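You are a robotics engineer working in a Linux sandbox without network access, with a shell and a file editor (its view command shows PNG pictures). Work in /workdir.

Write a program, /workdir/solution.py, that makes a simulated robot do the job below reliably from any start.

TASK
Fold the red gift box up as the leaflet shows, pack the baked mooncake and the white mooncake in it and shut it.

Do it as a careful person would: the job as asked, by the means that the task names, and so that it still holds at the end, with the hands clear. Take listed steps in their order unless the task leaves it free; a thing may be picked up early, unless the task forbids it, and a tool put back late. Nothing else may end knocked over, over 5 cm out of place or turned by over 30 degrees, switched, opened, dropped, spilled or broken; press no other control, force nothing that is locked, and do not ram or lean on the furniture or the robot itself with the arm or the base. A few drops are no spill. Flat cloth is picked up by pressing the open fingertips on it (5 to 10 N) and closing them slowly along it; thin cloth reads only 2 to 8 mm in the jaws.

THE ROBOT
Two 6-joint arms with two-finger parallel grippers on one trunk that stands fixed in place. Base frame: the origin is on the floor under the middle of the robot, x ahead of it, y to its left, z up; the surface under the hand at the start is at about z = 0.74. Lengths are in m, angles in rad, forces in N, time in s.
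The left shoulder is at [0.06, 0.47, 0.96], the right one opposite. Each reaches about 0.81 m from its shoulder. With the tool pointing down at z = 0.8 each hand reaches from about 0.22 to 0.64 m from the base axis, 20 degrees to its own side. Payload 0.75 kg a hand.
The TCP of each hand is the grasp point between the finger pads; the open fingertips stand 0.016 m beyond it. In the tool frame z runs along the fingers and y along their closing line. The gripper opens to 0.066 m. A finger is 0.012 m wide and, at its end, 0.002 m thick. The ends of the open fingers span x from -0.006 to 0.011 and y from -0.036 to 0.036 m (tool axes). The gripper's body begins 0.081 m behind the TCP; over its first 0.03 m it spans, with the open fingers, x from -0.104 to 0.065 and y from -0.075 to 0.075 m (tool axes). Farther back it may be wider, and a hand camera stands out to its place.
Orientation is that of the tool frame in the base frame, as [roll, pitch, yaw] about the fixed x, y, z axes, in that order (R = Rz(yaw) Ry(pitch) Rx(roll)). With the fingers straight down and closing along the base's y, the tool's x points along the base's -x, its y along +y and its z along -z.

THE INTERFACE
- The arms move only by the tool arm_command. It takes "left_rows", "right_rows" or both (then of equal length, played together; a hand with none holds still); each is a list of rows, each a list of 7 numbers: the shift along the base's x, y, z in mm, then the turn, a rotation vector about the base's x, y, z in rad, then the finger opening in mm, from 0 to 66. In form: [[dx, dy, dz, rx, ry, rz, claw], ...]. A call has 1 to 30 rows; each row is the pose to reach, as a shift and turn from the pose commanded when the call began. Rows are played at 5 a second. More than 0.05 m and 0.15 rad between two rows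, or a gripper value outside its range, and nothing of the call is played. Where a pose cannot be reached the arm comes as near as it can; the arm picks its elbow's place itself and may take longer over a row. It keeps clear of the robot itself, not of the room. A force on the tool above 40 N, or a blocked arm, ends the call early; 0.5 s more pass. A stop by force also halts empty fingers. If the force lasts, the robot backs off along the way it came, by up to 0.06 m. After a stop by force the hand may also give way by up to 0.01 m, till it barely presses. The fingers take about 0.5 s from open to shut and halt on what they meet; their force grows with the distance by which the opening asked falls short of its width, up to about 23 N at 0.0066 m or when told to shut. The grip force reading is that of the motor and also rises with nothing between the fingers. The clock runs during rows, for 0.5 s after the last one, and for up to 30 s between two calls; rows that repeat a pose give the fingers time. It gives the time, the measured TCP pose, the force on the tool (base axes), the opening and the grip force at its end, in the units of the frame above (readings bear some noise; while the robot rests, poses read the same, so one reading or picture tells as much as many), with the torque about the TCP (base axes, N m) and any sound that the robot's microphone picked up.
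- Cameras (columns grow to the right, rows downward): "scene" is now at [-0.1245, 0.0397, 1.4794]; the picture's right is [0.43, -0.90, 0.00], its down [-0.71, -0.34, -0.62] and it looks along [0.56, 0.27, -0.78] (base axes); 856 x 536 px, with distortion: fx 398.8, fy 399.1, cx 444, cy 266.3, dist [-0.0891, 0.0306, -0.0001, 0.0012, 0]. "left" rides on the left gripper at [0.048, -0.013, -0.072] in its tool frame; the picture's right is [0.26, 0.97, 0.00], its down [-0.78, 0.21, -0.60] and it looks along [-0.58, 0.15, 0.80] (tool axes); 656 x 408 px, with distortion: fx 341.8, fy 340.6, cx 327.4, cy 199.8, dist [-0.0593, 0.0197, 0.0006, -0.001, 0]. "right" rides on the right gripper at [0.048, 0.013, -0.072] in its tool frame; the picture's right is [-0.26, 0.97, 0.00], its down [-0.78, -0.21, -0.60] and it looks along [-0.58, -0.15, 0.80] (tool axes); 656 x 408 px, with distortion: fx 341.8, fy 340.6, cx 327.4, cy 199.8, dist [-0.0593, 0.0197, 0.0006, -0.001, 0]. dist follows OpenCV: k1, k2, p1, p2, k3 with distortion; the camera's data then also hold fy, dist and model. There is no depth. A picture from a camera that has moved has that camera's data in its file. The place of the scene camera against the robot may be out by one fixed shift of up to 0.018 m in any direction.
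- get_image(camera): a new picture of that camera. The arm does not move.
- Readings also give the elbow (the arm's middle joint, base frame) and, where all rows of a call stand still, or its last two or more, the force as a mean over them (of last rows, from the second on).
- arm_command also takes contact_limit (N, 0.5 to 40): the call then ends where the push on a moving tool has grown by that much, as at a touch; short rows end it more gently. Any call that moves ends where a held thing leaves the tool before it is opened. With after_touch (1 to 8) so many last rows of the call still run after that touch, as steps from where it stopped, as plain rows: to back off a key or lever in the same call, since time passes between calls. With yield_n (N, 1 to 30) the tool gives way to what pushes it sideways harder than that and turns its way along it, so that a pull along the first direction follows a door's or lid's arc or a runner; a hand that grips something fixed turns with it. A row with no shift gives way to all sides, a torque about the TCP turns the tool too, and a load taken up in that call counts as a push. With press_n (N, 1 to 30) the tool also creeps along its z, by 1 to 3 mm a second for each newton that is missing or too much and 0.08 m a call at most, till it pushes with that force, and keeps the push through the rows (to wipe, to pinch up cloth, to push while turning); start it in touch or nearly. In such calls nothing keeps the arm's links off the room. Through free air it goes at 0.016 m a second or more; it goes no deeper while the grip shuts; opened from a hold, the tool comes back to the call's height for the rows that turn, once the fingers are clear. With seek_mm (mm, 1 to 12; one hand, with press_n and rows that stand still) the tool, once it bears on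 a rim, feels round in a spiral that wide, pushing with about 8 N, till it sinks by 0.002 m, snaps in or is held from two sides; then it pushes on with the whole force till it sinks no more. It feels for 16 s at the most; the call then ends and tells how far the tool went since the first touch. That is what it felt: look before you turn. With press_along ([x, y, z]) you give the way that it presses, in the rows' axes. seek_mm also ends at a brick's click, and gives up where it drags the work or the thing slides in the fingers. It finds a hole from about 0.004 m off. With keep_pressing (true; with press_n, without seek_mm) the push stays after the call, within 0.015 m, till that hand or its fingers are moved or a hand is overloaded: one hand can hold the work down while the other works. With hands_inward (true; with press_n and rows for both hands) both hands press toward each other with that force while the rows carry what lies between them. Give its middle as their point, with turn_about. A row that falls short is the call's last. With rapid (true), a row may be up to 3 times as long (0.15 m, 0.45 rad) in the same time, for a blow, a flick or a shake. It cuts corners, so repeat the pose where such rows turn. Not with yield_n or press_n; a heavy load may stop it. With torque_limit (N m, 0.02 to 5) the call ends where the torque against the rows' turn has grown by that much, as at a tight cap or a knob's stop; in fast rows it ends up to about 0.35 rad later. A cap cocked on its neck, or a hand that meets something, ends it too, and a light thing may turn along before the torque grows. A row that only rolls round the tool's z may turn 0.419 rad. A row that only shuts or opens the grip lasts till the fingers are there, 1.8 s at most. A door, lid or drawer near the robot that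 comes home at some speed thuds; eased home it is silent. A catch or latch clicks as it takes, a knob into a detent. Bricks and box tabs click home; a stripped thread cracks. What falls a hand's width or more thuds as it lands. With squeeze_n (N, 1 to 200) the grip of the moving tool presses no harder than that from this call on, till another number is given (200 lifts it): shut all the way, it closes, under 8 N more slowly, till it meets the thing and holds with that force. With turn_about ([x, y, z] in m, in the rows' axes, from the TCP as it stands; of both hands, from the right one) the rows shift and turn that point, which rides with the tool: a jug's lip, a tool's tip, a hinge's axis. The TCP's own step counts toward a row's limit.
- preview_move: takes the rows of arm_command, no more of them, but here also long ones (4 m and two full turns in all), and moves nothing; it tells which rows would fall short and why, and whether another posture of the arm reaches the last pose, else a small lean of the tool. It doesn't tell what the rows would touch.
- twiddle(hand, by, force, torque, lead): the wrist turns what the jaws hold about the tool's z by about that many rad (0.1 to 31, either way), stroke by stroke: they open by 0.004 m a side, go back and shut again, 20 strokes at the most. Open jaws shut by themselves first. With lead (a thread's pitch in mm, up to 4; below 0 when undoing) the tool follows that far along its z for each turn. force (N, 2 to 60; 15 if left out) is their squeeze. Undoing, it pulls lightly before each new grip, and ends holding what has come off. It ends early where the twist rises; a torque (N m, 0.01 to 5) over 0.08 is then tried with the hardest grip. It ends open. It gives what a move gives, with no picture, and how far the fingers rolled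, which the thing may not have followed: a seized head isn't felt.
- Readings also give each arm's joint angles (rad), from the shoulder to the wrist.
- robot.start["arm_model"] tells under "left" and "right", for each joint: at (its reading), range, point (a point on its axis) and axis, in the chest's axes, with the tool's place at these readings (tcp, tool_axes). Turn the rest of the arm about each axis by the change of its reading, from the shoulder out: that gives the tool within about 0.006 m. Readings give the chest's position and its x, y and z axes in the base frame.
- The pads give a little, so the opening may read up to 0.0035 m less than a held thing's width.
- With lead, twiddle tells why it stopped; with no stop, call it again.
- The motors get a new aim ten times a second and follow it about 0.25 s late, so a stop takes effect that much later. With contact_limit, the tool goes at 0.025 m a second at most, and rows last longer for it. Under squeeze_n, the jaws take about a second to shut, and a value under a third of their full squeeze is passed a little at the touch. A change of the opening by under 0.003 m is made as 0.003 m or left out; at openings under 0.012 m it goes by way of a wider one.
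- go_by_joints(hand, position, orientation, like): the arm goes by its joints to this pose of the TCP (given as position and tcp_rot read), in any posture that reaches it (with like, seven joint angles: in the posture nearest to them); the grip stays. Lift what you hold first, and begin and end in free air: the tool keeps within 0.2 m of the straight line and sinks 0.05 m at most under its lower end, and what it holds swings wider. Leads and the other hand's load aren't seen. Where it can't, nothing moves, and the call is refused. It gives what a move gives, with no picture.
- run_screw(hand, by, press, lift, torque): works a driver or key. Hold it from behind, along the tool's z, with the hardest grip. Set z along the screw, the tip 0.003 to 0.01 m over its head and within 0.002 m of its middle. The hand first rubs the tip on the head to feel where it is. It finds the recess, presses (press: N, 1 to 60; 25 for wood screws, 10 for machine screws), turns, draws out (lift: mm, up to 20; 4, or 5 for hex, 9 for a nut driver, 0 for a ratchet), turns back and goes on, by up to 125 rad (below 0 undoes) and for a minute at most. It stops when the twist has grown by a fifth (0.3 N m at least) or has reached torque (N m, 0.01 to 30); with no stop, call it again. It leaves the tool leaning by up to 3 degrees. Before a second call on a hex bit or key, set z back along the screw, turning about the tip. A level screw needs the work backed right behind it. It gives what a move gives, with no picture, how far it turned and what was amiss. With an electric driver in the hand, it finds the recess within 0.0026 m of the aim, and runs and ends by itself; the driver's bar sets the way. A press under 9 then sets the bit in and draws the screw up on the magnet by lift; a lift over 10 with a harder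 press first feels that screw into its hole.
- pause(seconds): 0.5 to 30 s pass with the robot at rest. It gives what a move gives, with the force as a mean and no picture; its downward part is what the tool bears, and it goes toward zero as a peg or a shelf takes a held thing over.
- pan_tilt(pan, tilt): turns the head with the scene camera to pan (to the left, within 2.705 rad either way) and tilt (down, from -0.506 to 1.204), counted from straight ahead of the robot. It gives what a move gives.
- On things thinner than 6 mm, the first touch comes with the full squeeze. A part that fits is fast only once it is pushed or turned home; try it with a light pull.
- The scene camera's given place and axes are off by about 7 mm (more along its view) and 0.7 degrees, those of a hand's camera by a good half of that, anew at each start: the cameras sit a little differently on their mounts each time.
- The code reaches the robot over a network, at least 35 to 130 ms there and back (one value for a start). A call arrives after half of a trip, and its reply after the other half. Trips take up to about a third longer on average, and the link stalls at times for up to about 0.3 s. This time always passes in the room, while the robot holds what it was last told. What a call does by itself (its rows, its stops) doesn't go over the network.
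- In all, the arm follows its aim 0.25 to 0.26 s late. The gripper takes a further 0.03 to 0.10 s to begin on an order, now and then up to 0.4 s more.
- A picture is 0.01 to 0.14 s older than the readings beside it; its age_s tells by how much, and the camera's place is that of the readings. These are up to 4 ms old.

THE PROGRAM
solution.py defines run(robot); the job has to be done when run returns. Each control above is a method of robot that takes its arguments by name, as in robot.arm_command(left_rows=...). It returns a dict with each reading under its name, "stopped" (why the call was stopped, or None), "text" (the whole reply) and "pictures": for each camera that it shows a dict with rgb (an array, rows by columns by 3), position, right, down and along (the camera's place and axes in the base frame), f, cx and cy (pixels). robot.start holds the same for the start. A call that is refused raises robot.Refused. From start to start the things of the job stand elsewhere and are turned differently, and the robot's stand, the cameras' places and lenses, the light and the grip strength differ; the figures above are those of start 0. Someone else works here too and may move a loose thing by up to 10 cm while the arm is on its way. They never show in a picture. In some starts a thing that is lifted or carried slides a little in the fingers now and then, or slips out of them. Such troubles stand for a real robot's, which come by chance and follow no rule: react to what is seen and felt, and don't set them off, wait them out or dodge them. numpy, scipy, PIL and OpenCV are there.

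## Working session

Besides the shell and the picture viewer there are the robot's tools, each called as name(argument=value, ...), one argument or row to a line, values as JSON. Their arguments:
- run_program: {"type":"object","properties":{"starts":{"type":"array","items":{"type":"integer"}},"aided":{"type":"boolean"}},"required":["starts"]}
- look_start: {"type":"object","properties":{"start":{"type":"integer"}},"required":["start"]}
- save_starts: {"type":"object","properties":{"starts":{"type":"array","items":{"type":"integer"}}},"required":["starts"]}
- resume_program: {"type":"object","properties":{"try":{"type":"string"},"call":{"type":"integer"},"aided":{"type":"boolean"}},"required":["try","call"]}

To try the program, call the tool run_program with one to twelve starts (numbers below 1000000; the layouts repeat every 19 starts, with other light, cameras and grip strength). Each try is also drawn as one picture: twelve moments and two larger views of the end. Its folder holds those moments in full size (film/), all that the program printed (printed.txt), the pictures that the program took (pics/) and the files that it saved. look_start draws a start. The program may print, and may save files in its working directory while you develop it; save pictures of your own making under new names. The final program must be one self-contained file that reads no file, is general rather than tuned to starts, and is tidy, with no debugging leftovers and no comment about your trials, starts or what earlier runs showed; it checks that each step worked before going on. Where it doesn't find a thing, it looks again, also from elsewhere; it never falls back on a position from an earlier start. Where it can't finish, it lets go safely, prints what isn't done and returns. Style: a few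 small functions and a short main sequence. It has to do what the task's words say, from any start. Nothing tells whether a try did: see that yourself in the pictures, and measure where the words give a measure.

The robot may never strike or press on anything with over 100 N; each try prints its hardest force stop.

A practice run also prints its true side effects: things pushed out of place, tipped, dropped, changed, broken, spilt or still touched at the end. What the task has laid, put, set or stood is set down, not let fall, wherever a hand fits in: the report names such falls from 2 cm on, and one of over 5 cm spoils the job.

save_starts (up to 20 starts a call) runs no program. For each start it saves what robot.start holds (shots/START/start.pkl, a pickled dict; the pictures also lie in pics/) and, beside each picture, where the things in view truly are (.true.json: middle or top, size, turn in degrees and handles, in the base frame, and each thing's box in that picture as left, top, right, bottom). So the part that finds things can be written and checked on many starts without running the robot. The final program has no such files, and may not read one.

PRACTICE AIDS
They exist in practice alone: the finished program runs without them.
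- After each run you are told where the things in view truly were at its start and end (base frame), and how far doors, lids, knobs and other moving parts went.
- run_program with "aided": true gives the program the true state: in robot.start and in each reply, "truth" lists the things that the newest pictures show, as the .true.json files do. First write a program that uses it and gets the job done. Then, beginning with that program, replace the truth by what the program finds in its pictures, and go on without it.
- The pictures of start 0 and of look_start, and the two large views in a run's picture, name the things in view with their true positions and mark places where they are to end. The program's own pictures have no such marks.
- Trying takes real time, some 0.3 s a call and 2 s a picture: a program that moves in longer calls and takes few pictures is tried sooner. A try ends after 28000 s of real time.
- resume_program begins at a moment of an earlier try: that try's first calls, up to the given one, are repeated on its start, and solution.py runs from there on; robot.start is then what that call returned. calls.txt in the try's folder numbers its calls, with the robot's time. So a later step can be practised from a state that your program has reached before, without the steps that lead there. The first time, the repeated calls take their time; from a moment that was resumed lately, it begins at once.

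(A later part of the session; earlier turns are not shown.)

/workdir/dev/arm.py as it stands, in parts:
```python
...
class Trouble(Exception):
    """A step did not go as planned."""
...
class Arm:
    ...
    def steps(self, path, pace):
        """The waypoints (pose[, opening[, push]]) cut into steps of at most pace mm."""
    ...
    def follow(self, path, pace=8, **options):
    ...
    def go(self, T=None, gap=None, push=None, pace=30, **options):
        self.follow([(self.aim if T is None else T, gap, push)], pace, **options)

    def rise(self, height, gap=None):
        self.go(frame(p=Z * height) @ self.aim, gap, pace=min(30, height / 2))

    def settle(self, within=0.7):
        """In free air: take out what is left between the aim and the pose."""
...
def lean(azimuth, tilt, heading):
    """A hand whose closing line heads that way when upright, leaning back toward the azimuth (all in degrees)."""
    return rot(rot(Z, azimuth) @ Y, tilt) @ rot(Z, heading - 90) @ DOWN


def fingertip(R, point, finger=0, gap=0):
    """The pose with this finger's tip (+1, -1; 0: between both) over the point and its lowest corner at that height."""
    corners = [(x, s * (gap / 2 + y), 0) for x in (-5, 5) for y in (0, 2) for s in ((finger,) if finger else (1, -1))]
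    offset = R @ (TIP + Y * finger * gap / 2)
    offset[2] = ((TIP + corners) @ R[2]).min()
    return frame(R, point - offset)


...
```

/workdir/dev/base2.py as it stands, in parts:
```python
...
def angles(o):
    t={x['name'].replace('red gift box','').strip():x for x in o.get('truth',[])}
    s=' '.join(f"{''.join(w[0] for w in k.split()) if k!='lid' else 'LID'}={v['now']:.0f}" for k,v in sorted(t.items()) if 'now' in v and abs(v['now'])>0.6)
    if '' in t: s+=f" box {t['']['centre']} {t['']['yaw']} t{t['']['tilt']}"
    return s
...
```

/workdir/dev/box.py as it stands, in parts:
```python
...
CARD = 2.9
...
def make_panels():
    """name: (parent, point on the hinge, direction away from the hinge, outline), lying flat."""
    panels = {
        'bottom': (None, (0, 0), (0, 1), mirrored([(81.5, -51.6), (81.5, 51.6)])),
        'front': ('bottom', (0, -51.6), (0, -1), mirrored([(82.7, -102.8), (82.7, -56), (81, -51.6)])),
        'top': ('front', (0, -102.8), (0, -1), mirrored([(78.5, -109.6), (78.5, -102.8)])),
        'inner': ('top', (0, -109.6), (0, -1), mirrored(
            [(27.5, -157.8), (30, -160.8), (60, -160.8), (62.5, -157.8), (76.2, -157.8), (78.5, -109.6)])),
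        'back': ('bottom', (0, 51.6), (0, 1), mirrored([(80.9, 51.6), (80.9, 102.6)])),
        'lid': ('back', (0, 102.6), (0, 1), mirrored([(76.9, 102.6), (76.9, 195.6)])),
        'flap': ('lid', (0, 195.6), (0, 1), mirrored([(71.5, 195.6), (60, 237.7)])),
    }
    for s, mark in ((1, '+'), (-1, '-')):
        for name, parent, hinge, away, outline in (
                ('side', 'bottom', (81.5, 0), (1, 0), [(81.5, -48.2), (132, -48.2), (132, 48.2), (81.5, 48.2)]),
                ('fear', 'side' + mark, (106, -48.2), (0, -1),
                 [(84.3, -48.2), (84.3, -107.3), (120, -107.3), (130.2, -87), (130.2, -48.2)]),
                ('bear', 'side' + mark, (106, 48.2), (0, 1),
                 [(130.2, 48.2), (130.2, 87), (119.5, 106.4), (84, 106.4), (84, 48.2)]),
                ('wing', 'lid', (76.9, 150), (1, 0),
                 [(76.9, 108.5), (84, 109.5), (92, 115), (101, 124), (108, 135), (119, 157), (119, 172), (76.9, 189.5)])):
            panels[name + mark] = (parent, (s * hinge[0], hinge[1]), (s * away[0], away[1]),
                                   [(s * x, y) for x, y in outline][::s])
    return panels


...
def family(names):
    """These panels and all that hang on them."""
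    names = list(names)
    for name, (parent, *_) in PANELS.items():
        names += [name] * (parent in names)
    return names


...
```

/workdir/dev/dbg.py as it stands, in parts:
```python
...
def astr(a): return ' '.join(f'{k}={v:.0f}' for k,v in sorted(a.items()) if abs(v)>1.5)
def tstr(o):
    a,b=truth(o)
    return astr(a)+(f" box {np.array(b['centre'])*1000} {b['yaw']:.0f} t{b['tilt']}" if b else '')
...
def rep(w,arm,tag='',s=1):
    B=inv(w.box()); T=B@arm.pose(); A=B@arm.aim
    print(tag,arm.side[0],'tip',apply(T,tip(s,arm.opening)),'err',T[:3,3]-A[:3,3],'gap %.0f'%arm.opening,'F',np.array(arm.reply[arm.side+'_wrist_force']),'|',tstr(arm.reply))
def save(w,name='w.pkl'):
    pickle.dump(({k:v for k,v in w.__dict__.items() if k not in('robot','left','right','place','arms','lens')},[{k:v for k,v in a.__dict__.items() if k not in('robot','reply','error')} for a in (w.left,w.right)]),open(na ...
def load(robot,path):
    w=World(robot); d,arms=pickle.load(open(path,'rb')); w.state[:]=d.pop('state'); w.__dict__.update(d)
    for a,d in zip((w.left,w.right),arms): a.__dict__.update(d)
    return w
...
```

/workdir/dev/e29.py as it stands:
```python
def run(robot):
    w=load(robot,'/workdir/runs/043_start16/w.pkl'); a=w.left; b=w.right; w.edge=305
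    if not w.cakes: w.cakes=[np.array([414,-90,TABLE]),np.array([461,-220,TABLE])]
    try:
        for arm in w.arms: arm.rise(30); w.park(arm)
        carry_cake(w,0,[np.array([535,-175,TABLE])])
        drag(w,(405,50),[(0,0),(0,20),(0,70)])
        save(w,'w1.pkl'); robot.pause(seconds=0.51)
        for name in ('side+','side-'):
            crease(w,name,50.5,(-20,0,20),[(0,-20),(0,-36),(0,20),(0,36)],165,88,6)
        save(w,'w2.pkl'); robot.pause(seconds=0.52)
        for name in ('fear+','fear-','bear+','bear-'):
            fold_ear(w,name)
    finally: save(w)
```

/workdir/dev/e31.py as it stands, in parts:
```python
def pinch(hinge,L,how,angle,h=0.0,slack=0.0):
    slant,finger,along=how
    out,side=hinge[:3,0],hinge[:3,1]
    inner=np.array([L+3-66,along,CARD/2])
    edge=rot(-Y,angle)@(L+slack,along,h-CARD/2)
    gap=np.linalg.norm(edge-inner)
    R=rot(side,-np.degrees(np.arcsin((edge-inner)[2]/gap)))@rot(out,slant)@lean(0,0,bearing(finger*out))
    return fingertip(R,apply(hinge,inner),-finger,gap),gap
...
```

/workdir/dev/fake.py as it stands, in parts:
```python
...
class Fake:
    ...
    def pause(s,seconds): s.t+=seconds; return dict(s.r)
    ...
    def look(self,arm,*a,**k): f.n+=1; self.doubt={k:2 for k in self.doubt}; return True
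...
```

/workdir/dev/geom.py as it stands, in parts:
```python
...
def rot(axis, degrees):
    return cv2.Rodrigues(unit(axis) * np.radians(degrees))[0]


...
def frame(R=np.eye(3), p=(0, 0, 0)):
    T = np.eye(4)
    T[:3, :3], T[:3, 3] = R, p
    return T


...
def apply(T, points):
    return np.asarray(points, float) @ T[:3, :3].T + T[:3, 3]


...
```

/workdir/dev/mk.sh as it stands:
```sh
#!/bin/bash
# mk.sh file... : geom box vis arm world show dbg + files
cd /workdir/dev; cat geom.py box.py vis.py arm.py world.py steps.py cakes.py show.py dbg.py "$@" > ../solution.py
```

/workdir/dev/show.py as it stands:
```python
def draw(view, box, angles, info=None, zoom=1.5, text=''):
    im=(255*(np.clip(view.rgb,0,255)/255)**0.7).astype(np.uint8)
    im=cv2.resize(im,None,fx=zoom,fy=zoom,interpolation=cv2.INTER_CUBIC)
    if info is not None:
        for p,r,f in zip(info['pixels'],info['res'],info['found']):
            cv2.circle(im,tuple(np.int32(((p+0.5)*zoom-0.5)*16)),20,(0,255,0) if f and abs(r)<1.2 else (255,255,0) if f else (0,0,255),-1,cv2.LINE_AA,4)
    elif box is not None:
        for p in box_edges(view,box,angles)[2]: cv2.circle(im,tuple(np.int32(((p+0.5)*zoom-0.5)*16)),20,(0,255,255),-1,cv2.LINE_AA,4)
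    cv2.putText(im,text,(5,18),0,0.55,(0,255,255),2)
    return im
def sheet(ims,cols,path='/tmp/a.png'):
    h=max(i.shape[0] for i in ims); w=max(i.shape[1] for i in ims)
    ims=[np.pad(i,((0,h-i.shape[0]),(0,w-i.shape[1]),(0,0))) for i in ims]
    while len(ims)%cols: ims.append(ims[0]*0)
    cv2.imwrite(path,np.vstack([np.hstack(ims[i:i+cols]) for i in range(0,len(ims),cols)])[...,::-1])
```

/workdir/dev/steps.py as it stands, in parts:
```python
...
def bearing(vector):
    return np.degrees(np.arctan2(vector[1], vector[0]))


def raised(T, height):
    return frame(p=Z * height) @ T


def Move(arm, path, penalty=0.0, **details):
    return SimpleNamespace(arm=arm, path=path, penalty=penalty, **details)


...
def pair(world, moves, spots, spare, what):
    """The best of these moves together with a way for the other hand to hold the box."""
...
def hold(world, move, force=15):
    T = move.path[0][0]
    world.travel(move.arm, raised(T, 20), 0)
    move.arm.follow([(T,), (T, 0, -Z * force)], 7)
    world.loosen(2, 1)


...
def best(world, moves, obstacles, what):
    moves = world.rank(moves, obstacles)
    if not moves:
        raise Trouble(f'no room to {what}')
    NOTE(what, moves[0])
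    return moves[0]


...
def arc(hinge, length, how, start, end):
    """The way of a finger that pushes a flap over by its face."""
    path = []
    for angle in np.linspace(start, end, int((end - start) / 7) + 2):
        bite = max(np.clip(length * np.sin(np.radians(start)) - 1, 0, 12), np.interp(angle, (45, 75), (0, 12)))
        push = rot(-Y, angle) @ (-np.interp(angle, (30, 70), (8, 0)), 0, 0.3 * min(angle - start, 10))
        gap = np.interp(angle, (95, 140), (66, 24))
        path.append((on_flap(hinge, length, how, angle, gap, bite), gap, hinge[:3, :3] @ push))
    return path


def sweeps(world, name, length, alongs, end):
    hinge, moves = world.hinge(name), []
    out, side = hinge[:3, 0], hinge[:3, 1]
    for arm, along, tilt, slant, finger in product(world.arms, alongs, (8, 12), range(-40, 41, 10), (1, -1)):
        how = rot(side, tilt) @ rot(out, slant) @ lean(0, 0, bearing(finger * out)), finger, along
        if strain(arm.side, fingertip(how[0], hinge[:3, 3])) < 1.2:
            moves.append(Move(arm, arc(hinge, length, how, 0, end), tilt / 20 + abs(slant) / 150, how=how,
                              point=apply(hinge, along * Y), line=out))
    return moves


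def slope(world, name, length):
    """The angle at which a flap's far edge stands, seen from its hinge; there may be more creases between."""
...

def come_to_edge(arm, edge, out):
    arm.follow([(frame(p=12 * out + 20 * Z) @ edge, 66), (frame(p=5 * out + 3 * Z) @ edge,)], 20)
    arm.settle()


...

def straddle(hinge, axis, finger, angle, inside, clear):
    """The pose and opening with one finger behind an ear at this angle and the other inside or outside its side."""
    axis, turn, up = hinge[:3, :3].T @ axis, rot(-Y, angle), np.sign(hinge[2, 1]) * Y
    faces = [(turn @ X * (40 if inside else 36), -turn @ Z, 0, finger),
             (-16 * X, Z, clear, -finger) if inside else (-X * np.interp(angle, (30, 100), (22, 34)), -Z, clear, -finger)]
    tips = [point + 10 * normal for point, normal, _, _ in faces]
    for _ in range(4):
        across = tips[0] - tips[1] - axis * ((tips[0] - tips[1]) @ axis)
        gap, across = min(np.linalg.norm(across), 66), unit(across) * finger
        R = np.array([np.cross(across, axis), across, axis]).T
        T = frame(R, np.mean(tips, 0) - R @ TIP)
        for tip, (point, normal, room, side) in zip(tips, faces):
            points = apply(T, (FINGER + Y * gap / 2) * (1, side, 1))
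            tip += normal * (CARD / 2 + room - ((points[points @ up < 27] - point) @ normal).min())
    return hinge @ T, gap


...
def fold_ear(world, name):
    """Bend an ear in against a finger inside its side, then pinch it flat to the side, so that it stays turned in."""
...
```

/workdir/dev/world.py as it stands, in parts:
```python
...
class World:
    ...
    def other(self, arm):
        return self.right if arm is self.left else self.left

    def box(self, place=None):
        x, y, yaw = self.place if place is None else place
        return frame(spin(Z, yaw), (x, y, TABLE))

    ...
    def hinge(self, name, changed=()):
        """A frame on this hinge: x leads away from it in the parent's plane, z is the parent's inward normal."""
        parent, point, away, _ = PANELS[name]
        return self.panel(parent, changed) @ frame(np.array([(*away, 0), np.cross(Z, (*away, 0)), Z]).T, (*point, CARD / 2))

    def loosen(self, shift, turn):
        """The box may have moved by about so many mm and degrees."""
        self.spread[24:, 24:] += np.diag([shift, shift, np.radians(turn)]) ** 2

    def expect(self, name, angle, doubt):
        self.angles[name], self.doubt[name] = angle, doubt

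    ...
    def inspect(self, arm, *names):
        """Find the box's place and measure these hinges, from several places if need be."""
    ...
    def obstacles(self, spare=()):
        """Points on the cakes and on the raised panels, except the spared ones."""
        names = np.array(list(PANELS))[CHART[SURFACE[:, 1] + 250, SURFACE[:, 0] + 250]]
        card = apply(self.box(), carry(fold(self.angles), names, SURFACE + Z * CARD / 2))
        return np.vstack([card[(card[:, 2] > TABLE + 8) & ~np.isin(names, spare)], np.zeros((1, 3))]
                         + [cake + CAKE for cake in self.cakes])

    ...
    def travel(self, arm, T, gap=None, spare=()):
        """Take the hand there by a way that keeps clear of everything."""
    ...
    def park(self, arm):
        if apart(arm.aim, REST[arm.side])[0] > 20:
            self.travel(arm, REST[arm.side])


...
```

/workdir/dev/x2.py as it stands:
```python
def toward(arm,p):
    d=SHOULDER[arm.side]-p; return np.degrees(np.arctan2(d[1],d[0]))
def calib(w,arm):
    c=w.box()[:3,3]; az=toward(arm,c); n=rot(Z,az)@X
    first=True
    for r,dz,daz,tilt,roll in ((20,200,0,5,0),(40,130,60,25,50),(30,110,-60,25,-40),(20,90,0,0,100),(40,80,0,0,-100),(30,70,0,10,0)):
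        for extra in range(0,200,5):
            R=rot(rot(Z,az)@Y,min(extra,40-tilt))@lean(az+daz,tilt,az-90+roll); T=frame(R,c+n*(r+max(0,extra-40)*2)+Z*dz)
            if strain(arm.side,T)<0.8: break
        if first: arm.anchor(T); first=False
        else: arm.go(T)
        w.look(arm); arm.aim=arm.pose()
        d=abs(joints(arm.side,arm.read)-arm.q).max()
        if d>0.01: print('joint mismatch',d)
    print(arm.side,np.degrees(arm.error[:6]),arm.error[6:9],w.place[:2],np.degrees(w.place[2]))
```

```bash
cd /workdir; python3 - <<'E'
s=open('dev/box.py').read()
s=s.replace("('wing', 'lid', (76.9, 150), (1, 0),","('wing', 'lid', (76.9, 164.5), (1, 0),")
open('dev/box.py','w').write(s)
s=open('dev/steps.py').read()
old=s[s.index('def come_to_edge'):s.index('def straddle')]
new='''def pinch(hinge, length, how, angle, slack):
    """The pose and opening with one fingertip on the card behind a crease and the other at the flap's edge."""
    slant, finger, along = how
    out, side = hinge[:3, 0], hinge[:3, 1]
    pin = np.array([length - 63, along, CARD / 2])
    span = rot(-Y, angle) @ (length + slack, along, 0.5 - CARD / 2) - pin
    gap = min(np.linalg.norm(span), 66)
    R = rot(side, -np.degrees(np.arctan2(span[2], span[0]))) @ rot(out, slant) @ lean(0, 0, bearing(finger * out))
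    return fingertip(R, apply(hinge, pin), -finger, gap), gap


def prise(world, name, length, alongs):
    """Pin the card with one finger, nip the edge of a flat flap with the other and tip it up, so that it stays ajar."""
    moves = [Move(arm, [pinch(world.hinge(name), length, how, angle, 3) for angle in (0, 42)], abs(how[0]) / 100, how=how)
             for arm, how in product(world.arms, product(range(-36, 37, 12), (1, -1), alongs))]
    move = best(world, moves, world.obstacles(family([name])), 'lift the ' + name)
    arm, press = move.arm, -20 * Z

    def at(angle, slack):
        return pinch(world.hinge(name), length, move.how, angle, slack)[0]

    world.park(world.other(arm))
    world.travel(arm, raised(at(0, 3), 40), 66)
    world.inspect(arm)
    arm.go(raised(at(0, 3), 4), pace=15)
    arm.settle()
    arm.follow([(at(0, 3),), (at(0, 3), 66, press)], 8)
    arm.follow([(at(0, -1), 42, press)] * 2, 13, squeeze_n=8)
    g0=arm.opening
    arm.follow([(at(angle, -1), 42, press) for angle in (3, 7, 12, 20, 31, 42)], 8)
    bent = arm.opening > 45
    print('   prise',name,'%.1f %.1f'%(g0,arm.opening),tstr(arm.reply))
    arm.follow([(at(42, 6), 66, press), (at(42, 6), 66, press), (raised(at(36, 6), 10),), (raised(at(20, 6), 45),)], 13)
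    world.expect(name, 18 * bent, 5)
    world.loosen(4, 2)


def sweep(world, name, length, alongs, spots, end, wait):
    """Push a lifted flap over to this angle, hold it there a while and let it come back; the other hand holds the box."""
    move, holder = pair(world, sweeps(world, name, length, alongs, end), spots, family([name]), 'fold the ' + name)
    arm, out, rest = move.arm, world.hinge(name)[:3, 0], 0.56 * end
    world.park(arm)
    hold(world, holder, 18)
    world.travel(arm, frame(p=15 * out + 45 * Z) @ move.path[0][0], 66)
    world.look(arm)
    print('   before',astr(world.angles),'|',tstr(arm.reply))
    path = arc(world.hinge(name), length, move.how, slope(world, name, length), end)
    arm.follow([(frame(p=12 * out + 20 * Z) @ path[0][0], 66), (frame(p=5 * out + 3 * Z) @ path[0][0],)], 20)
    arm.settle()
    arm.follow(path, 6, squeeze_n=200)
    rep(world, arm, ' end', move.how[1])
    world.robot.pause(seconds=wait)
    back = arc(world.hinge(name), length, move.how, rest - 8, end)[::-1]
    arm.follow([(frame(p=out * 12 * i / len(back)) @ T, gap) for i, (T, gap, _) in enumerate(back)], 15)
    arm.rise(50, 66)
    holder.arm.rise(40)
    world.expect(name, rest, 8)
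    world.loosen(2, 1)
    world.inspect(arm, name)
    print(name,'seen %.1f'%world.angles[name],tstr(arm.reply))


def crease(world, name, length, alongs, spots, end, enough, wait):
    """Bend a flat flap so far over that it stays up."""
    for _ in range(8):
        if world.angles[name] > enough:
            return
        if slope(world, name, length) > 6:
            sweep(world, name, length, alongs, spots, end, wait)
        else:
            prise(world, *(('top', 55) if name == 'front' else (name, length)), alongs)
    raise Trouble(f'the {name} does not stay up')


'''
s=s.replace(old,new)
s=s.replace("moves.append(Move(arm, arc(hinge, length, how, 0, end), tilt / 20 + abs(slant) / 150","moves.append(Move(arm, arc(hinge, length, how, slope(world, name, length), end), abs(slant) / 150")
s=s.replace("product(world.arms, alongs, (8, 12), range(-40, 41, 10), (1, -1))","product(world.arms, alongs, (10, 18), range(-40, 41, 10), (1, -1))")
s=s.replace("(-np.interp(angle, (30, 70), (8, 0)), 0,","(-np.interp(angle, (30, 70), (5, 0)), 0,")
open('dev/steps.py','w').write(s)
open('dev/e29.py','w').write('''def run(robot):
    w=load(robot,'/workdir/runs/051_start16/w1.pkl'); a=w.left; b=w.right
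    try:
        for name in ('side+','side-'):
            crease(w,name,50.5,(-36,-18,0,18,36),[(0,-20),(0,-36),(0,20),(0,36)],165,88,6)
        save(w,'w2.pkl'); robot.pause(seconds=0.52)
        for name in ('fear+','fear-','bear+','bear-'):
            fold_ear(w,name)
    finally: save(w)
''')
E
dev/mk.sh x2.py e29.py; sed -i 's/if gap is not None: s.r\[side+._finger_gap.\]=gap\/1000/if gap is not None: s.r[side+"_finger_gap"]=(55 if gap==42 else 52 if gap==0 and getattr(s.w,side).laden else gap)\/1000/' dev/fake.py;  timeout 500 python3 dev/fake.py 2>&1 | tail -40 | cut -c1-150 | grep -v '^   in'
```

```text
  plan lift the side+ | l cost 0.80 tilt 12 az 80 cam 90
   prise side+ 55.0 55.0 
  plan fold the side+ | l cost 0.75 tilt 41 az 78 cam -82 | r cost 0.49 tilt 30 az -100 cam 80
   before side+=18 | 
 end l tip [36.6  1.7  4. ] err [ -7.8   1.6 -11.9] gap 24 F [0.  1.  0.2] | 
side+ seen 92.4 
  plan lift the side- | l cost 0.40 tilt 12 az 99 cam -91
   prise side- 55.0 55.0 
  plan fold the side- | l cost 0.37 tilt 21 az 150 cam 86 | r cost 0.63 tilt 40 az -76 cam 104
   before side+=92 side-=18 | 
 end l tip [-41.5 -15.7   7.8] err [ 3.3  2.1 -6.5] gap 24 F [0.  1.  0.2] | 
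side- seen 92.4 
  plan fold the fear+ | r cost 0.71 tilt 26 az -132 cam -144 | l cost 0.19 tilt 30 az 78 cam -102
fear+ seen 56.0 
fear+ seen 92.4 
  plan fold the fear- | r cost 0.36 tilt 18 az -120 cam 145 | l cost 0.26 tilt 30 az 82 cam -98
fear- seen 56.0 
fear- seen 92.4 
  plan fold the bear+ | l cost 0.53 tilt 18 az 89 cam 146 | r cost 0.93 tilt 15 az -95 cam 85
bear+ seen 56.0 
bear+ seen 92.4 
  plan fold the bear- | l cost 0.11 tilt 10 az 76 cam -147 | r cost 0.98 tilt 40 az -100 cam 80
bear- seen 56.0 
bear- seen 92.4 
sim 268.31999999999994 calls 117 cpu 8.249783754348755
```

```bash
cd /workdir; ls dev; wc -l dev/*.py | tail -50; cat dev/mk.sh; cat dev/e29.py
```

```text
arm.py
base0.py
base1.py
base2.py
box.py
cakes.py
dbg.py
e1.py
e10.py
e11.py
e12.py
e13.py
e14.py
e15.py
e16.py
e17.py
e18.py
e19.py
e2.py
e20.py
e21.py
e22.py
e23.py
e24.py
e25.py
e26.py
e27.py
e28.py
e29.py
e3.py
e30.py
e31.py
e4.py
e5.py
e6.py
e7.py
e8.py
e9.py
fake.py
fitlag.py
geo.py
geom.py
k.py
kin.py
looks.py
mk.sh
mont.py
old
plot.py
show.py
steps.py
trueposes.json
util.py
vis.py
world.py
x1.py
x2.py
    35 dev/cakes.py
    47 dev/dbg.py
    18 dev/e1.py
    22 dev/e10.py
    25 dev/e11.py
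     2 dev/e12.py
    24 dev/e13.py
    20 dev/e14.py
    30 dev/e15.py
    24 dev/e16.py
    22 dev/e17.py
    18 dev/e18.py
    44 dev/e19.py
    21 dev/e2.py
    21 dev/e20.py
    16 dev/e21.py
    28 dev/e22.py
    22 dev/e23.py
     6 dev/e24.py
    28 dev/e25.py
     6 dev/e26.py
    13 dev/e27.py
     5 dev/e28.py
     9 dev/e29.py
    26 dev/e3.py
    30 dev/e30.py
    30 dev/e31.py
    18 dev/e4.py
     9 dev/e5.py
    30 dev/e6.py
    30 dev/e7.py
    33 dev/e8.py
    35 dev/e9.py
    39 dev/fake.py
    31 dev/fitlag.py
    28 dev/geo.py
    47 dev/geom.py
    25 dev/k.py
    18 dev/kin.py
     8 dev/looks.py
    14 dev/mont.py
    19 dev/plot.py
    15 dev/show.py
   329 dev/steps.py
    16 dev/util.py
   187 dev/vis.py
   173 dev/world.py
    47 dev/x1.py
    15 dev/x2.py
  2189 total
#!/bin/bash
# mk.sh file... : geom box vis arm world show dbg + files
cd /workdir/dev; cat geom.py box.py vis.py arm.py world.py steps.py cakes.py show.py dbg.py "$@" > ../solution.py
def run(robot):
    w=load(robot,'/workdir/runs/051_start16/w1.pkl'); a=w.left; b=w.right
    try:
        for name in ('side+','side-'):
            crease(w,name,50.5,(-36,-18,0,18,36),[(0,-20),(0,-36),(0,20),(0,36)],165,88,6)
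        save(w,'w2.pkl'); robot.pause(seconds=0.52)
        for name in ('fear+','fear-','bear+','bear-'):
            fold_ear(w,name)
    finally: save(w)
```

```bash
cd /workdir; cat dev/geom.py dev/box.py dev/arm.py
```

```text
import re
from itertools import product
from types import SimpleNamespace

import cv2
import numpy as np
import scipy.linalg
from scipy.spatial import cKDTree
from scipy.spatial.transform import Rotation

X, Y, Z = np.eye(3)
TABLE = 740.0                      # all lengths are in mm


def unit(v):
    v = np.asarray(v, float)
    return v / np.linalg.norm(v)


def rot(axis, degrees):
    return cv2.Rodrigues(unit(axis) * np.radians(degrees))[0]


def rotvec(R):
    return Rotation.from_matrix(R).as_rotvec()


def frame(R=np.eye(3), p=(0, 0, 0)):
    T = np.eye(4)
    T[:3, :3], T[:3, 3] = R, p
    return T


def about(point, R):
    return frame(R, point - R @ point)


def nudge(point, step):
    """A shift step[:3] with a turn step[3:] about the point."""
    return frame(p=step[:3]) @ about(point, cv2.Rodrigues(np.array(step[3:], float))[0])


def apply(T, points):
    return np.asarray(points, float) @ T[:3, :3].T + T[:3, 3]


inv = np.linalg.inv

# ---------------------------------------------------------------- the box
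# Box frame: origin on the table under the middle of the bottom, y toward the lid.
CARD = 2.9


def mirrored(half):
    return half + [(-x, y) for x, y in reversed(half)]


def make_panels():
    """name: (parent, point on the hinge, direction away from the hinge, outline), lying flat."""
    panels = {
        'bottom': (None, (0, 0), (0, 1), mirrored([(81.5, -51.6), (81.5, 51.6)])),
        'front': ('bottom', (0, -51.6), (0, -1), mirrored([(82.7, -102.8), (82.7, -56), (81, -51.6)])),
        'top': ('front', (0, -102.8), (0, -1), mirrored([(78.5, -109.6), (78.5, -102.8)])),
        'inner': ('top', (0, -109.6), (0, -1), mirrored(
            [(27.5, -157.8), (30, -160.8), (60, -160.8), (62.5, -157.8), (76.2, -157.8), (78.5, -109.6)])),
        'back': ('bottom', (0, 51.6), (0, 1), mirrored([(80.9, 51.6), (80.9, 102.6)])),
        'lid': ('back', (0, 102.6), (0, 1), mirrored([(76.9, 102.6), (76.9, 195.6)])),
        'flap': ('lid', (0, 195.6), (0, 1), mirrored([(71.5, 195.6), (60, 237.7)])),
    }
    for s, mark in ((1, '+'), (-1, '-')):
        for name, parent, hinge, away, outline in (
                ('side', 'bottom', (81.5, 0), (1, 0), [(81.5, -48.2), (132, -48.2), (132, 48.2), (81.5, 48.2)]),
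                ('fear', 'side' + mark, (106, -48.2), (0, -1),
                 [(84.3, -48.2), (84.3, -107.3), (120, -107.3), (130.2, -87), (130.2, -48.2)]),
                ('bear', 'side' + mark, (106, 48.2), (0, 1),
                 [(130.2, 48.2), (130.2, 87), (119.5, 106.4), (84, 106.4), (84, 48.2)]),
                ('wing', 'lid', (76.9, 164.5), (1, 0),
                 [(76.9, 108.5), (84, 109.5), (92, 115), (101, 124), (108, 135), (119, 157), (119, 172), (76.9, 189.5)])):
            panels[name + mark] = (parent, (s * hinge[0], hinge[1]), (s * away[0], away[1]),
                                   [(s * x, y) for x, y in outline][::s])
    return panels


PANELS = make_panels()
SLOTS = [[(s * x, y) for x, y in ((26, -47.2), (26, -42.3), (63, -42.3), (63, -47.2))][::s] for s in (1, -1)]


def fold(angles):
    """The frame of each panel in the box frame, at these hinge angles."""
    frames = {}
    for name, (parent, hinge, away, _) in PANELS.items():
        turn = rot(np.cross((*away, 0), Z), angles.get(name, 0))
        frames[name] = frames.get(parent, np.eye(4)) @ about(np.array((*hinge, CARD / 2)), turn)
    return frames


def family(names):
    """These panels and all that hang on them."""
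    names = list(names)
    for name, (parent, *_) in PANELS.items():
        names += [name] * (parent in names)
    return names


def make_outline():
    """Points along all edges: panel, place, outward normal, and the crease on which each lies."""
    rows = []
    for name, (_, _, _, outline) in PANELS.items():
        for loop in [outline] + (SLOTS if name == 'bottom' else []):
            for a, b in zip(np.array(loop), np.roll(loop, -1, 0)):
                count = int(np.linalg.norm(b - a) / 3)
                normal = np.cross((*unit(b - a), 0), Z) if count else None
                for point in np.linspace(a, b, count + 2)[1:-1]:
                    crease = [n for n, (parent, hinge, away, _) in PANELS.items() if parent and name in (n, parent)
                              and abs(np.dot(point - hinge, away)) < 0.1]
                    rows.append((name, (*point, CARD / 2), normal, crease[0] if crease else ''))
    return [np.array(column) for column in zip(*rows)]


def make_chart():
    """Which panel covers each square millimetre of the flat blank."""
    chart = np.full((500, 500), -1, np.int32)
    for i, (_, _, _, outline) in enumerate(PANELS.values()):
        cv2.fillPoly(chart, [np.int32(np.round(outline)) + 250], i)
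    return chart


OUTLINE, CHART = make_outline(), make_chart()


def hidden(points, eye, frames):
    """Which of these points (box frame) lie behind a panel."""
    behind = np.zeros(len(points), bool)
    for i, T in enumerate(frames.values()):
        p, e = apply(inv(T), points) - Z * CARD / 2, apply(inv(T), eye) - Z * CARD / 2
        share = p[:, 2] / (p[:, 2] - e[2] + 1e-9)
        hit = np.clip(p + share[:, None] * (e - p) + 250.5, 0, 499).astype(int)
        behind |= (share > 0) & (share < 1) & (abs(p[:, 2]) > 0.2) & (CHART[hit[:, 1], hit[:, 0]] == i)
    return behind


def visible_edges(eye, angles):
    """The edge points seen from the eye: their panels, places and normals in the panels' own frames."""
    names, points, normals, creases = OUTLINE
    frames, points = fold(angles), points.copy()
    keep = np.array([not c or angles.get(c, 0) > 40 for c in creases])
    for name, T in frames.items():
        sight = apply(inv(T), eye) - points[names == name]
        points[names == name, 2] += CARD / 2 * np.sign(sight[:, 2])
        keep[names == name] &= abs(sight[:, 2]) > 0.12 * np.linalg.norm(sight, axis=1)
    keep &= ~hidden(carry(frames, names, points), eye, frames)
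    return names[keep], points[keep], normals[keep]


def carry(frames, names, points):
    placed = np.empty_like(points)
    for name, T in frames.items():
        placed[names == name] = apply(T, points[names == name])
    return placed

# ---------------------------------------------------------------- the arms
SHOULDER = {'left': np.array([60., 470, 960]), 'right': np.array([60., -470, 960])}
UPPER, FOREARM, HAND = np.array([59.55, 0, 300]), 300.0, 199.8
PLAY = np.array([4.8, 10.4, 7.8, 2, 2, 4]) / 1000          # rad that friction holds each joint back
GIVE = np.array([4, 2.6, 2.65, 11, 7, 20]) / 1000          # rad that it gives for each N m
DOWN = np.diag([-1., 1, -1])
TIP = np.array([3.7, 0, 16.3])                             # between the fingertips, in the tool's frame


class Trouble(Exception):
    """A step did not go as planned."""


def spin(axis, angle):
    return cv2.Rodrigues(axis * angle)[0]


def chain(side, q):
    """The tool's frame, and a point on each joint's axis and that axis."""
    waist = spin(Z, q[0])
    upper = waist @ spin(Y, q[1])
    fore = upper @ spin(Y, q[2])
    rolled = fore @ spin(Z, q[3])
    tool = rolled @ spin(Y, q[4]) @ spin(Z, q[5])
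    shoulder = SHOULDER[side]
    elbow = shoulder + upper @ UPPER
    wrist = elbow + fore[:, 2] * FOREARM
    return (frame(tool, wrist + tool[:, 2] * HAND), np.array([shoulder, shoulder, elbow, wrist, wrist, wrist]),
            np.array([Z, waist[:, 1], waist[:, 1], fore[:, 2], rolled[:, 1], tool[:, 2]]))


def joints(side, T):
    """The joint angles that put the tool there."""
    x, y, z = T[:3, 3] - T[:3, 2] * HAND - SHOULDER[side]
    upper, offset, out = np.linalg.norm(UPPER), np.arctan2(UPPER[0], UPPER[2]), np.hypot(x, y)
    bend = np.arccos(np.clip((out ** 2 + z ** 2 - upper ** 2 - FOREARM ** 2) / (2 * upper * FOREARM), -1, 1))
    q = [np.arctan2(y, x), np.arctan2(out, z) - np.arctan2(FOREARM * np.sin(bend), upper + FOREARM * np.cos(bend))
         - offset, bend + offset]
    M = (spin(Z, q[0]) @ spin(Y, q[1] + q[2])).T @ T[:3, :3]
    return np.array(q + [np.arctan2(M[1, 2], M[0, 2]), np.arccos(np.clip(M[2, 2], -1, 1)), np.arctan2(M[2, 1], -M[2, 0])])


def strain(side, T):
    """How near this pose takes the arm to its limits; from 1 on it is out of bounds."""
    _, shoulder, elbow, roll, pitch, turn = np.degrees(joints(side, T))
    return max((95 - elbow) / 55, (elbow - 120) / 40, (shoulder - 30) / 36, (abs(roll) - 70) / 60,
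               (45 - pitch) / 30, (pitch - 90) / 30, (abs(turn) - 120) / 45, 0)


def give(side, q, push):
    """How far the joints give under the arm's own weight and while the fingertips push with this force."""
    tool, points, axes = chain(side, q)
    torque = np.zeros(6)
    for force, place, count in ((-7.8 * Z, points[1:3].mean(0), 2), (-7.8 * Z, points[2:4].mean(0), 3),
                                (-8.8 * Z, apply(tool, (-10, 0, -110)), 6), (-push, apply(tool, TIP), 6)):
        torque[:count] += (axes * np.cross(place - points, force / 1000)).sum(1)[:count]
    return GIVE * torque


def between(side, A, B, share):
    """On the straight way from A to B, turned as the joints would turn it."""
    a, b = joints(side, A), joints(side, B)
    turn = rotvec(B[:3, :3] @ A[:3, :3].T)
    direct = np.linalg.norm(turn) < 0.3 and abs(a - b).max() < 1
    R = spin(turn, share) @ A[:3, :3] if direct else chain(side, a + (b - a) * share)[0][:3, :3]
    return frame(R, A[:3, 3] + (B[:3, 3] - A[:3, 3]) * share)


def apart(A, B):
    """Distance and angle (degrees) between two frames."""
    return np.linalg.norm(A[:3, 3] - B[:3, 3]), np.degrees(np.linalg.norm(rotvec(A[:3, :3] @ B[:3, :3].T)))


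def wrapped(angle):
    return (angle + np.pi) % (2 * np.pi) - np.pi


class Arm:
    """One arm, driven in true poses: its errors of reading, its sag and its friction are allowed for."""
    MIDDLE = np.array([400, 150, TABLE])

    def __init__(self, robot, side):
        self.robot, self.side = robot, side
        self.signs = np.array([-1, 1, 1, -1, 1, -1]) if side == 'left' else np.ones(6)
        self.error = np.zeros(12)          # of the six joints; shift and turn of the whole arm
        self.laden = False                 # whether it carries a cake
        self.mount = None                  # the tool in the camera's frame
        self.take(robot.start)
        self.command, self.aim, self.gap = self.read, self.read, round(self.opening)
        self.lead, self.trim, self.push = np.zeros(6), np.zeros(3), np.zeros(3)

    def take(self, reply):
        self.read = frame(Rotation.from_euler('xyz', reply[self.side + '_tcp_rot']).as_matrix(),
                          np.array(reply[self.side + '_position']) * 1000)
        self.q = np.delete(reply[self.side + '_joint angles'], 2) * self.signs
        self.q[:3] = joints(self.side, self.read)[:3]
        self.opening = reply[self.side + '_finger_gap'] * 1000
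        self.reply = reply

    def pose(self, error=None):
        error = self.error if error is None else error
        return nudge(self.MIDDLE, error[6:]) @ chain(self.side, self.q + error[:6])[0]

    def motors(self, T):
        return joints(self.side, inv(nudge(self.MIDDLE, self.error[6:])) @ T) - self.error[:6]

    def anchor(self, T):
        """Go there by the joints, which also makes the commanded pose known."""
        q = self.motors(T)
        self.aim, self.lead, self.push = T, np.zeros(6), np.zeros(3)
        self.command = chain(self.side, q - give(self.side, q, self.push))[0]
        self.take(self.robot.go_by_joints(
            hand=self.side, position=(self.command[:3, 3] / 1000).tolist(), like=np.insert(q * self.signs, 2, 0).tolist(),
            orientation=Rotation.from_matrix(self.command[:3, :3]).as_euler('xyz').tolist()))

    def rows(self, steps):
        """Rows for these (pose, opening, push) steps, which become the arm's aim."""
        start, before, rows = self.command, self.motors(self.aim), []
        for self.aim, self.gap, self.push in steps:
            q = self.motors(frame(p=self.trim) @ self.aim)
            self.lead = np.clip(self.lead + 10 * wrapped(self.motors(self.aim) - before), -PLAY, PLAY)
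            before = self.motors(self.aim)
            self.command = chain(self.side, q + self.lead - give(self.side, q, self.push))[0]
            rows.append([*map(float, self.command[:3, 3] - start[:3, 3]),
                         *map(float, rotvec(self.command[:3, :3] @ start[:3, :3].T)), float(np.clip(self.gap, 0, 66))])
        return rows

    def steps(self, path, pace):
        """The waypoints (pose[, opening[, push]]) cut into steps of at most pace mm."""
        steps, (A, a, f) = [], (self.aim, self.gap, self.push)
        for B, b, g in ((*point, None, None)[:3] for point in path):
            b, g = a if b is None else b, np.zeros(3) if g is None else g
            turn = sum(apart(between(self.side, A, B, i / 4), between(self.side, A, B, (i + 1) / 4))[1] for i in range(4))
            count = int(max(apart(A, B)[0] + np.linalg.norm(g - f), turn * max(pace / 6.5, 1.2), abs(b - a) / 2) / pace) + 1
            steps += [(between(self.side, A, B, s), a + (b - a) * s, f + (g - f) * s) for s in np.arange(1, count + 1) / count]
            A, a, f = B, b, g
        return steps

    def follow(self, path, pace=8, **options):
        steps = self.steps(path, pace)
        while steps:
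            self.take(self.robot.arm_command(**{self.side + '_rows': self.rows(steps[:30])}, **options))
            why = self.reply['stopped'] or 'out of reach' * ('out of reach' in self.reply['text'])
            if why:
                self.command, self.aim, self.lead, self.push = self.read, self.pose(), np.zeros(6), np.zeros(3)
                if 'left the tool' not in why or self.laden:
                    raise Trouble(f'the {self.side} arm stopped short: {why}')
                print('   (left the tool)',why[:30])
            steps = self.steps(steps[int(re.search(r'row (\d+)', why + ' row 30')[1]):], pace * 2) if why else steps[30:]

    def go(self, T=None, gap=None, push=None, pace=30, **options):
        self.follow([(self.aim if T is None else T, gap, push)], pace, **options)

    def rise(self, height, gap=None):
        self.go(frame(p=Z * height) @ self.aim, gap, pace=min(30, height / 2))

    def settle(self, within=0.7):
        """In free air: take out what is left between the aim and the pose."""
        for _ in range(4):
            aim, miss = self.aim, self.aim[:3, 3] - self.pose()[:3, 3]
            if not within < np.linalg.norm(miss) < 8:
                break
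            self.trim = np.clip(self.trim + 0.4 * miss, -4, 4)
            self.aim = self.pose()
            self.go(aim)


def lean(azimuth, tilt, heading):
    """A hand whose closing line heads that way when upright, leaning back toward the azimuth (all in degrees)."""
    return rot(rot(Z, azimuth) @ Y, tilt) @ rot(Z, heading - 90) @ DOWN


def fingertip(R, point, finger=0, gap=0):
    """The pose with this finger's tip (+1, -1; 0: between both) over the point and its lowest corner at that height."""
    corners = [(x, s * (gap / 2 + y), 0) for x in (-5, 5) for y in (0, 2) for s in ((finger,) if finger else (1, -1))]
    offset = R @ (TIP + Y * finger * gap / 2)
    offset[2] = ((TIP + corners) @ R[2]).min()
    return frame(R, point - offset)


def block(*spans):
    """Points on a grid that fills these (from, to) spans."""
    axes = [np.linspace(a, b, int(abs(b - a) / 16) + 2) for a, b in spans]
    return np.stack(np.meshgrid(*axes), -1).reshape(-1, 3)


BODY = np.vstack([block((-22, 22), (-75, 75), (-69, -100)), block((45, 65), (-25, 25), (-68, -100)),
                  block((-108, -22), (-22, 22), (-89, -124)), block((-30, 30), (-32, 32), (-115, -215))])
FINGER = np.array([(x, y, TIP[2] - d) for d in np.arange(0, 85, 6) for x in (-1.3 - 0.345 * d, 3.7, 8.75 + 0.2 * d)
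                   for y in (0.09 * d, 2 + 0.46 * d)])


def hull(T, gap, pad=0):
    """Points on the hand; its body may be padded."""
    body = BODY + pad * np.sign(BODY - (0, 0, -100))
    return apply(T, np.vstack([body] + [(FINGER + Y * gap / 2) * (1, s, 1) for s in (1, -1)]))
```

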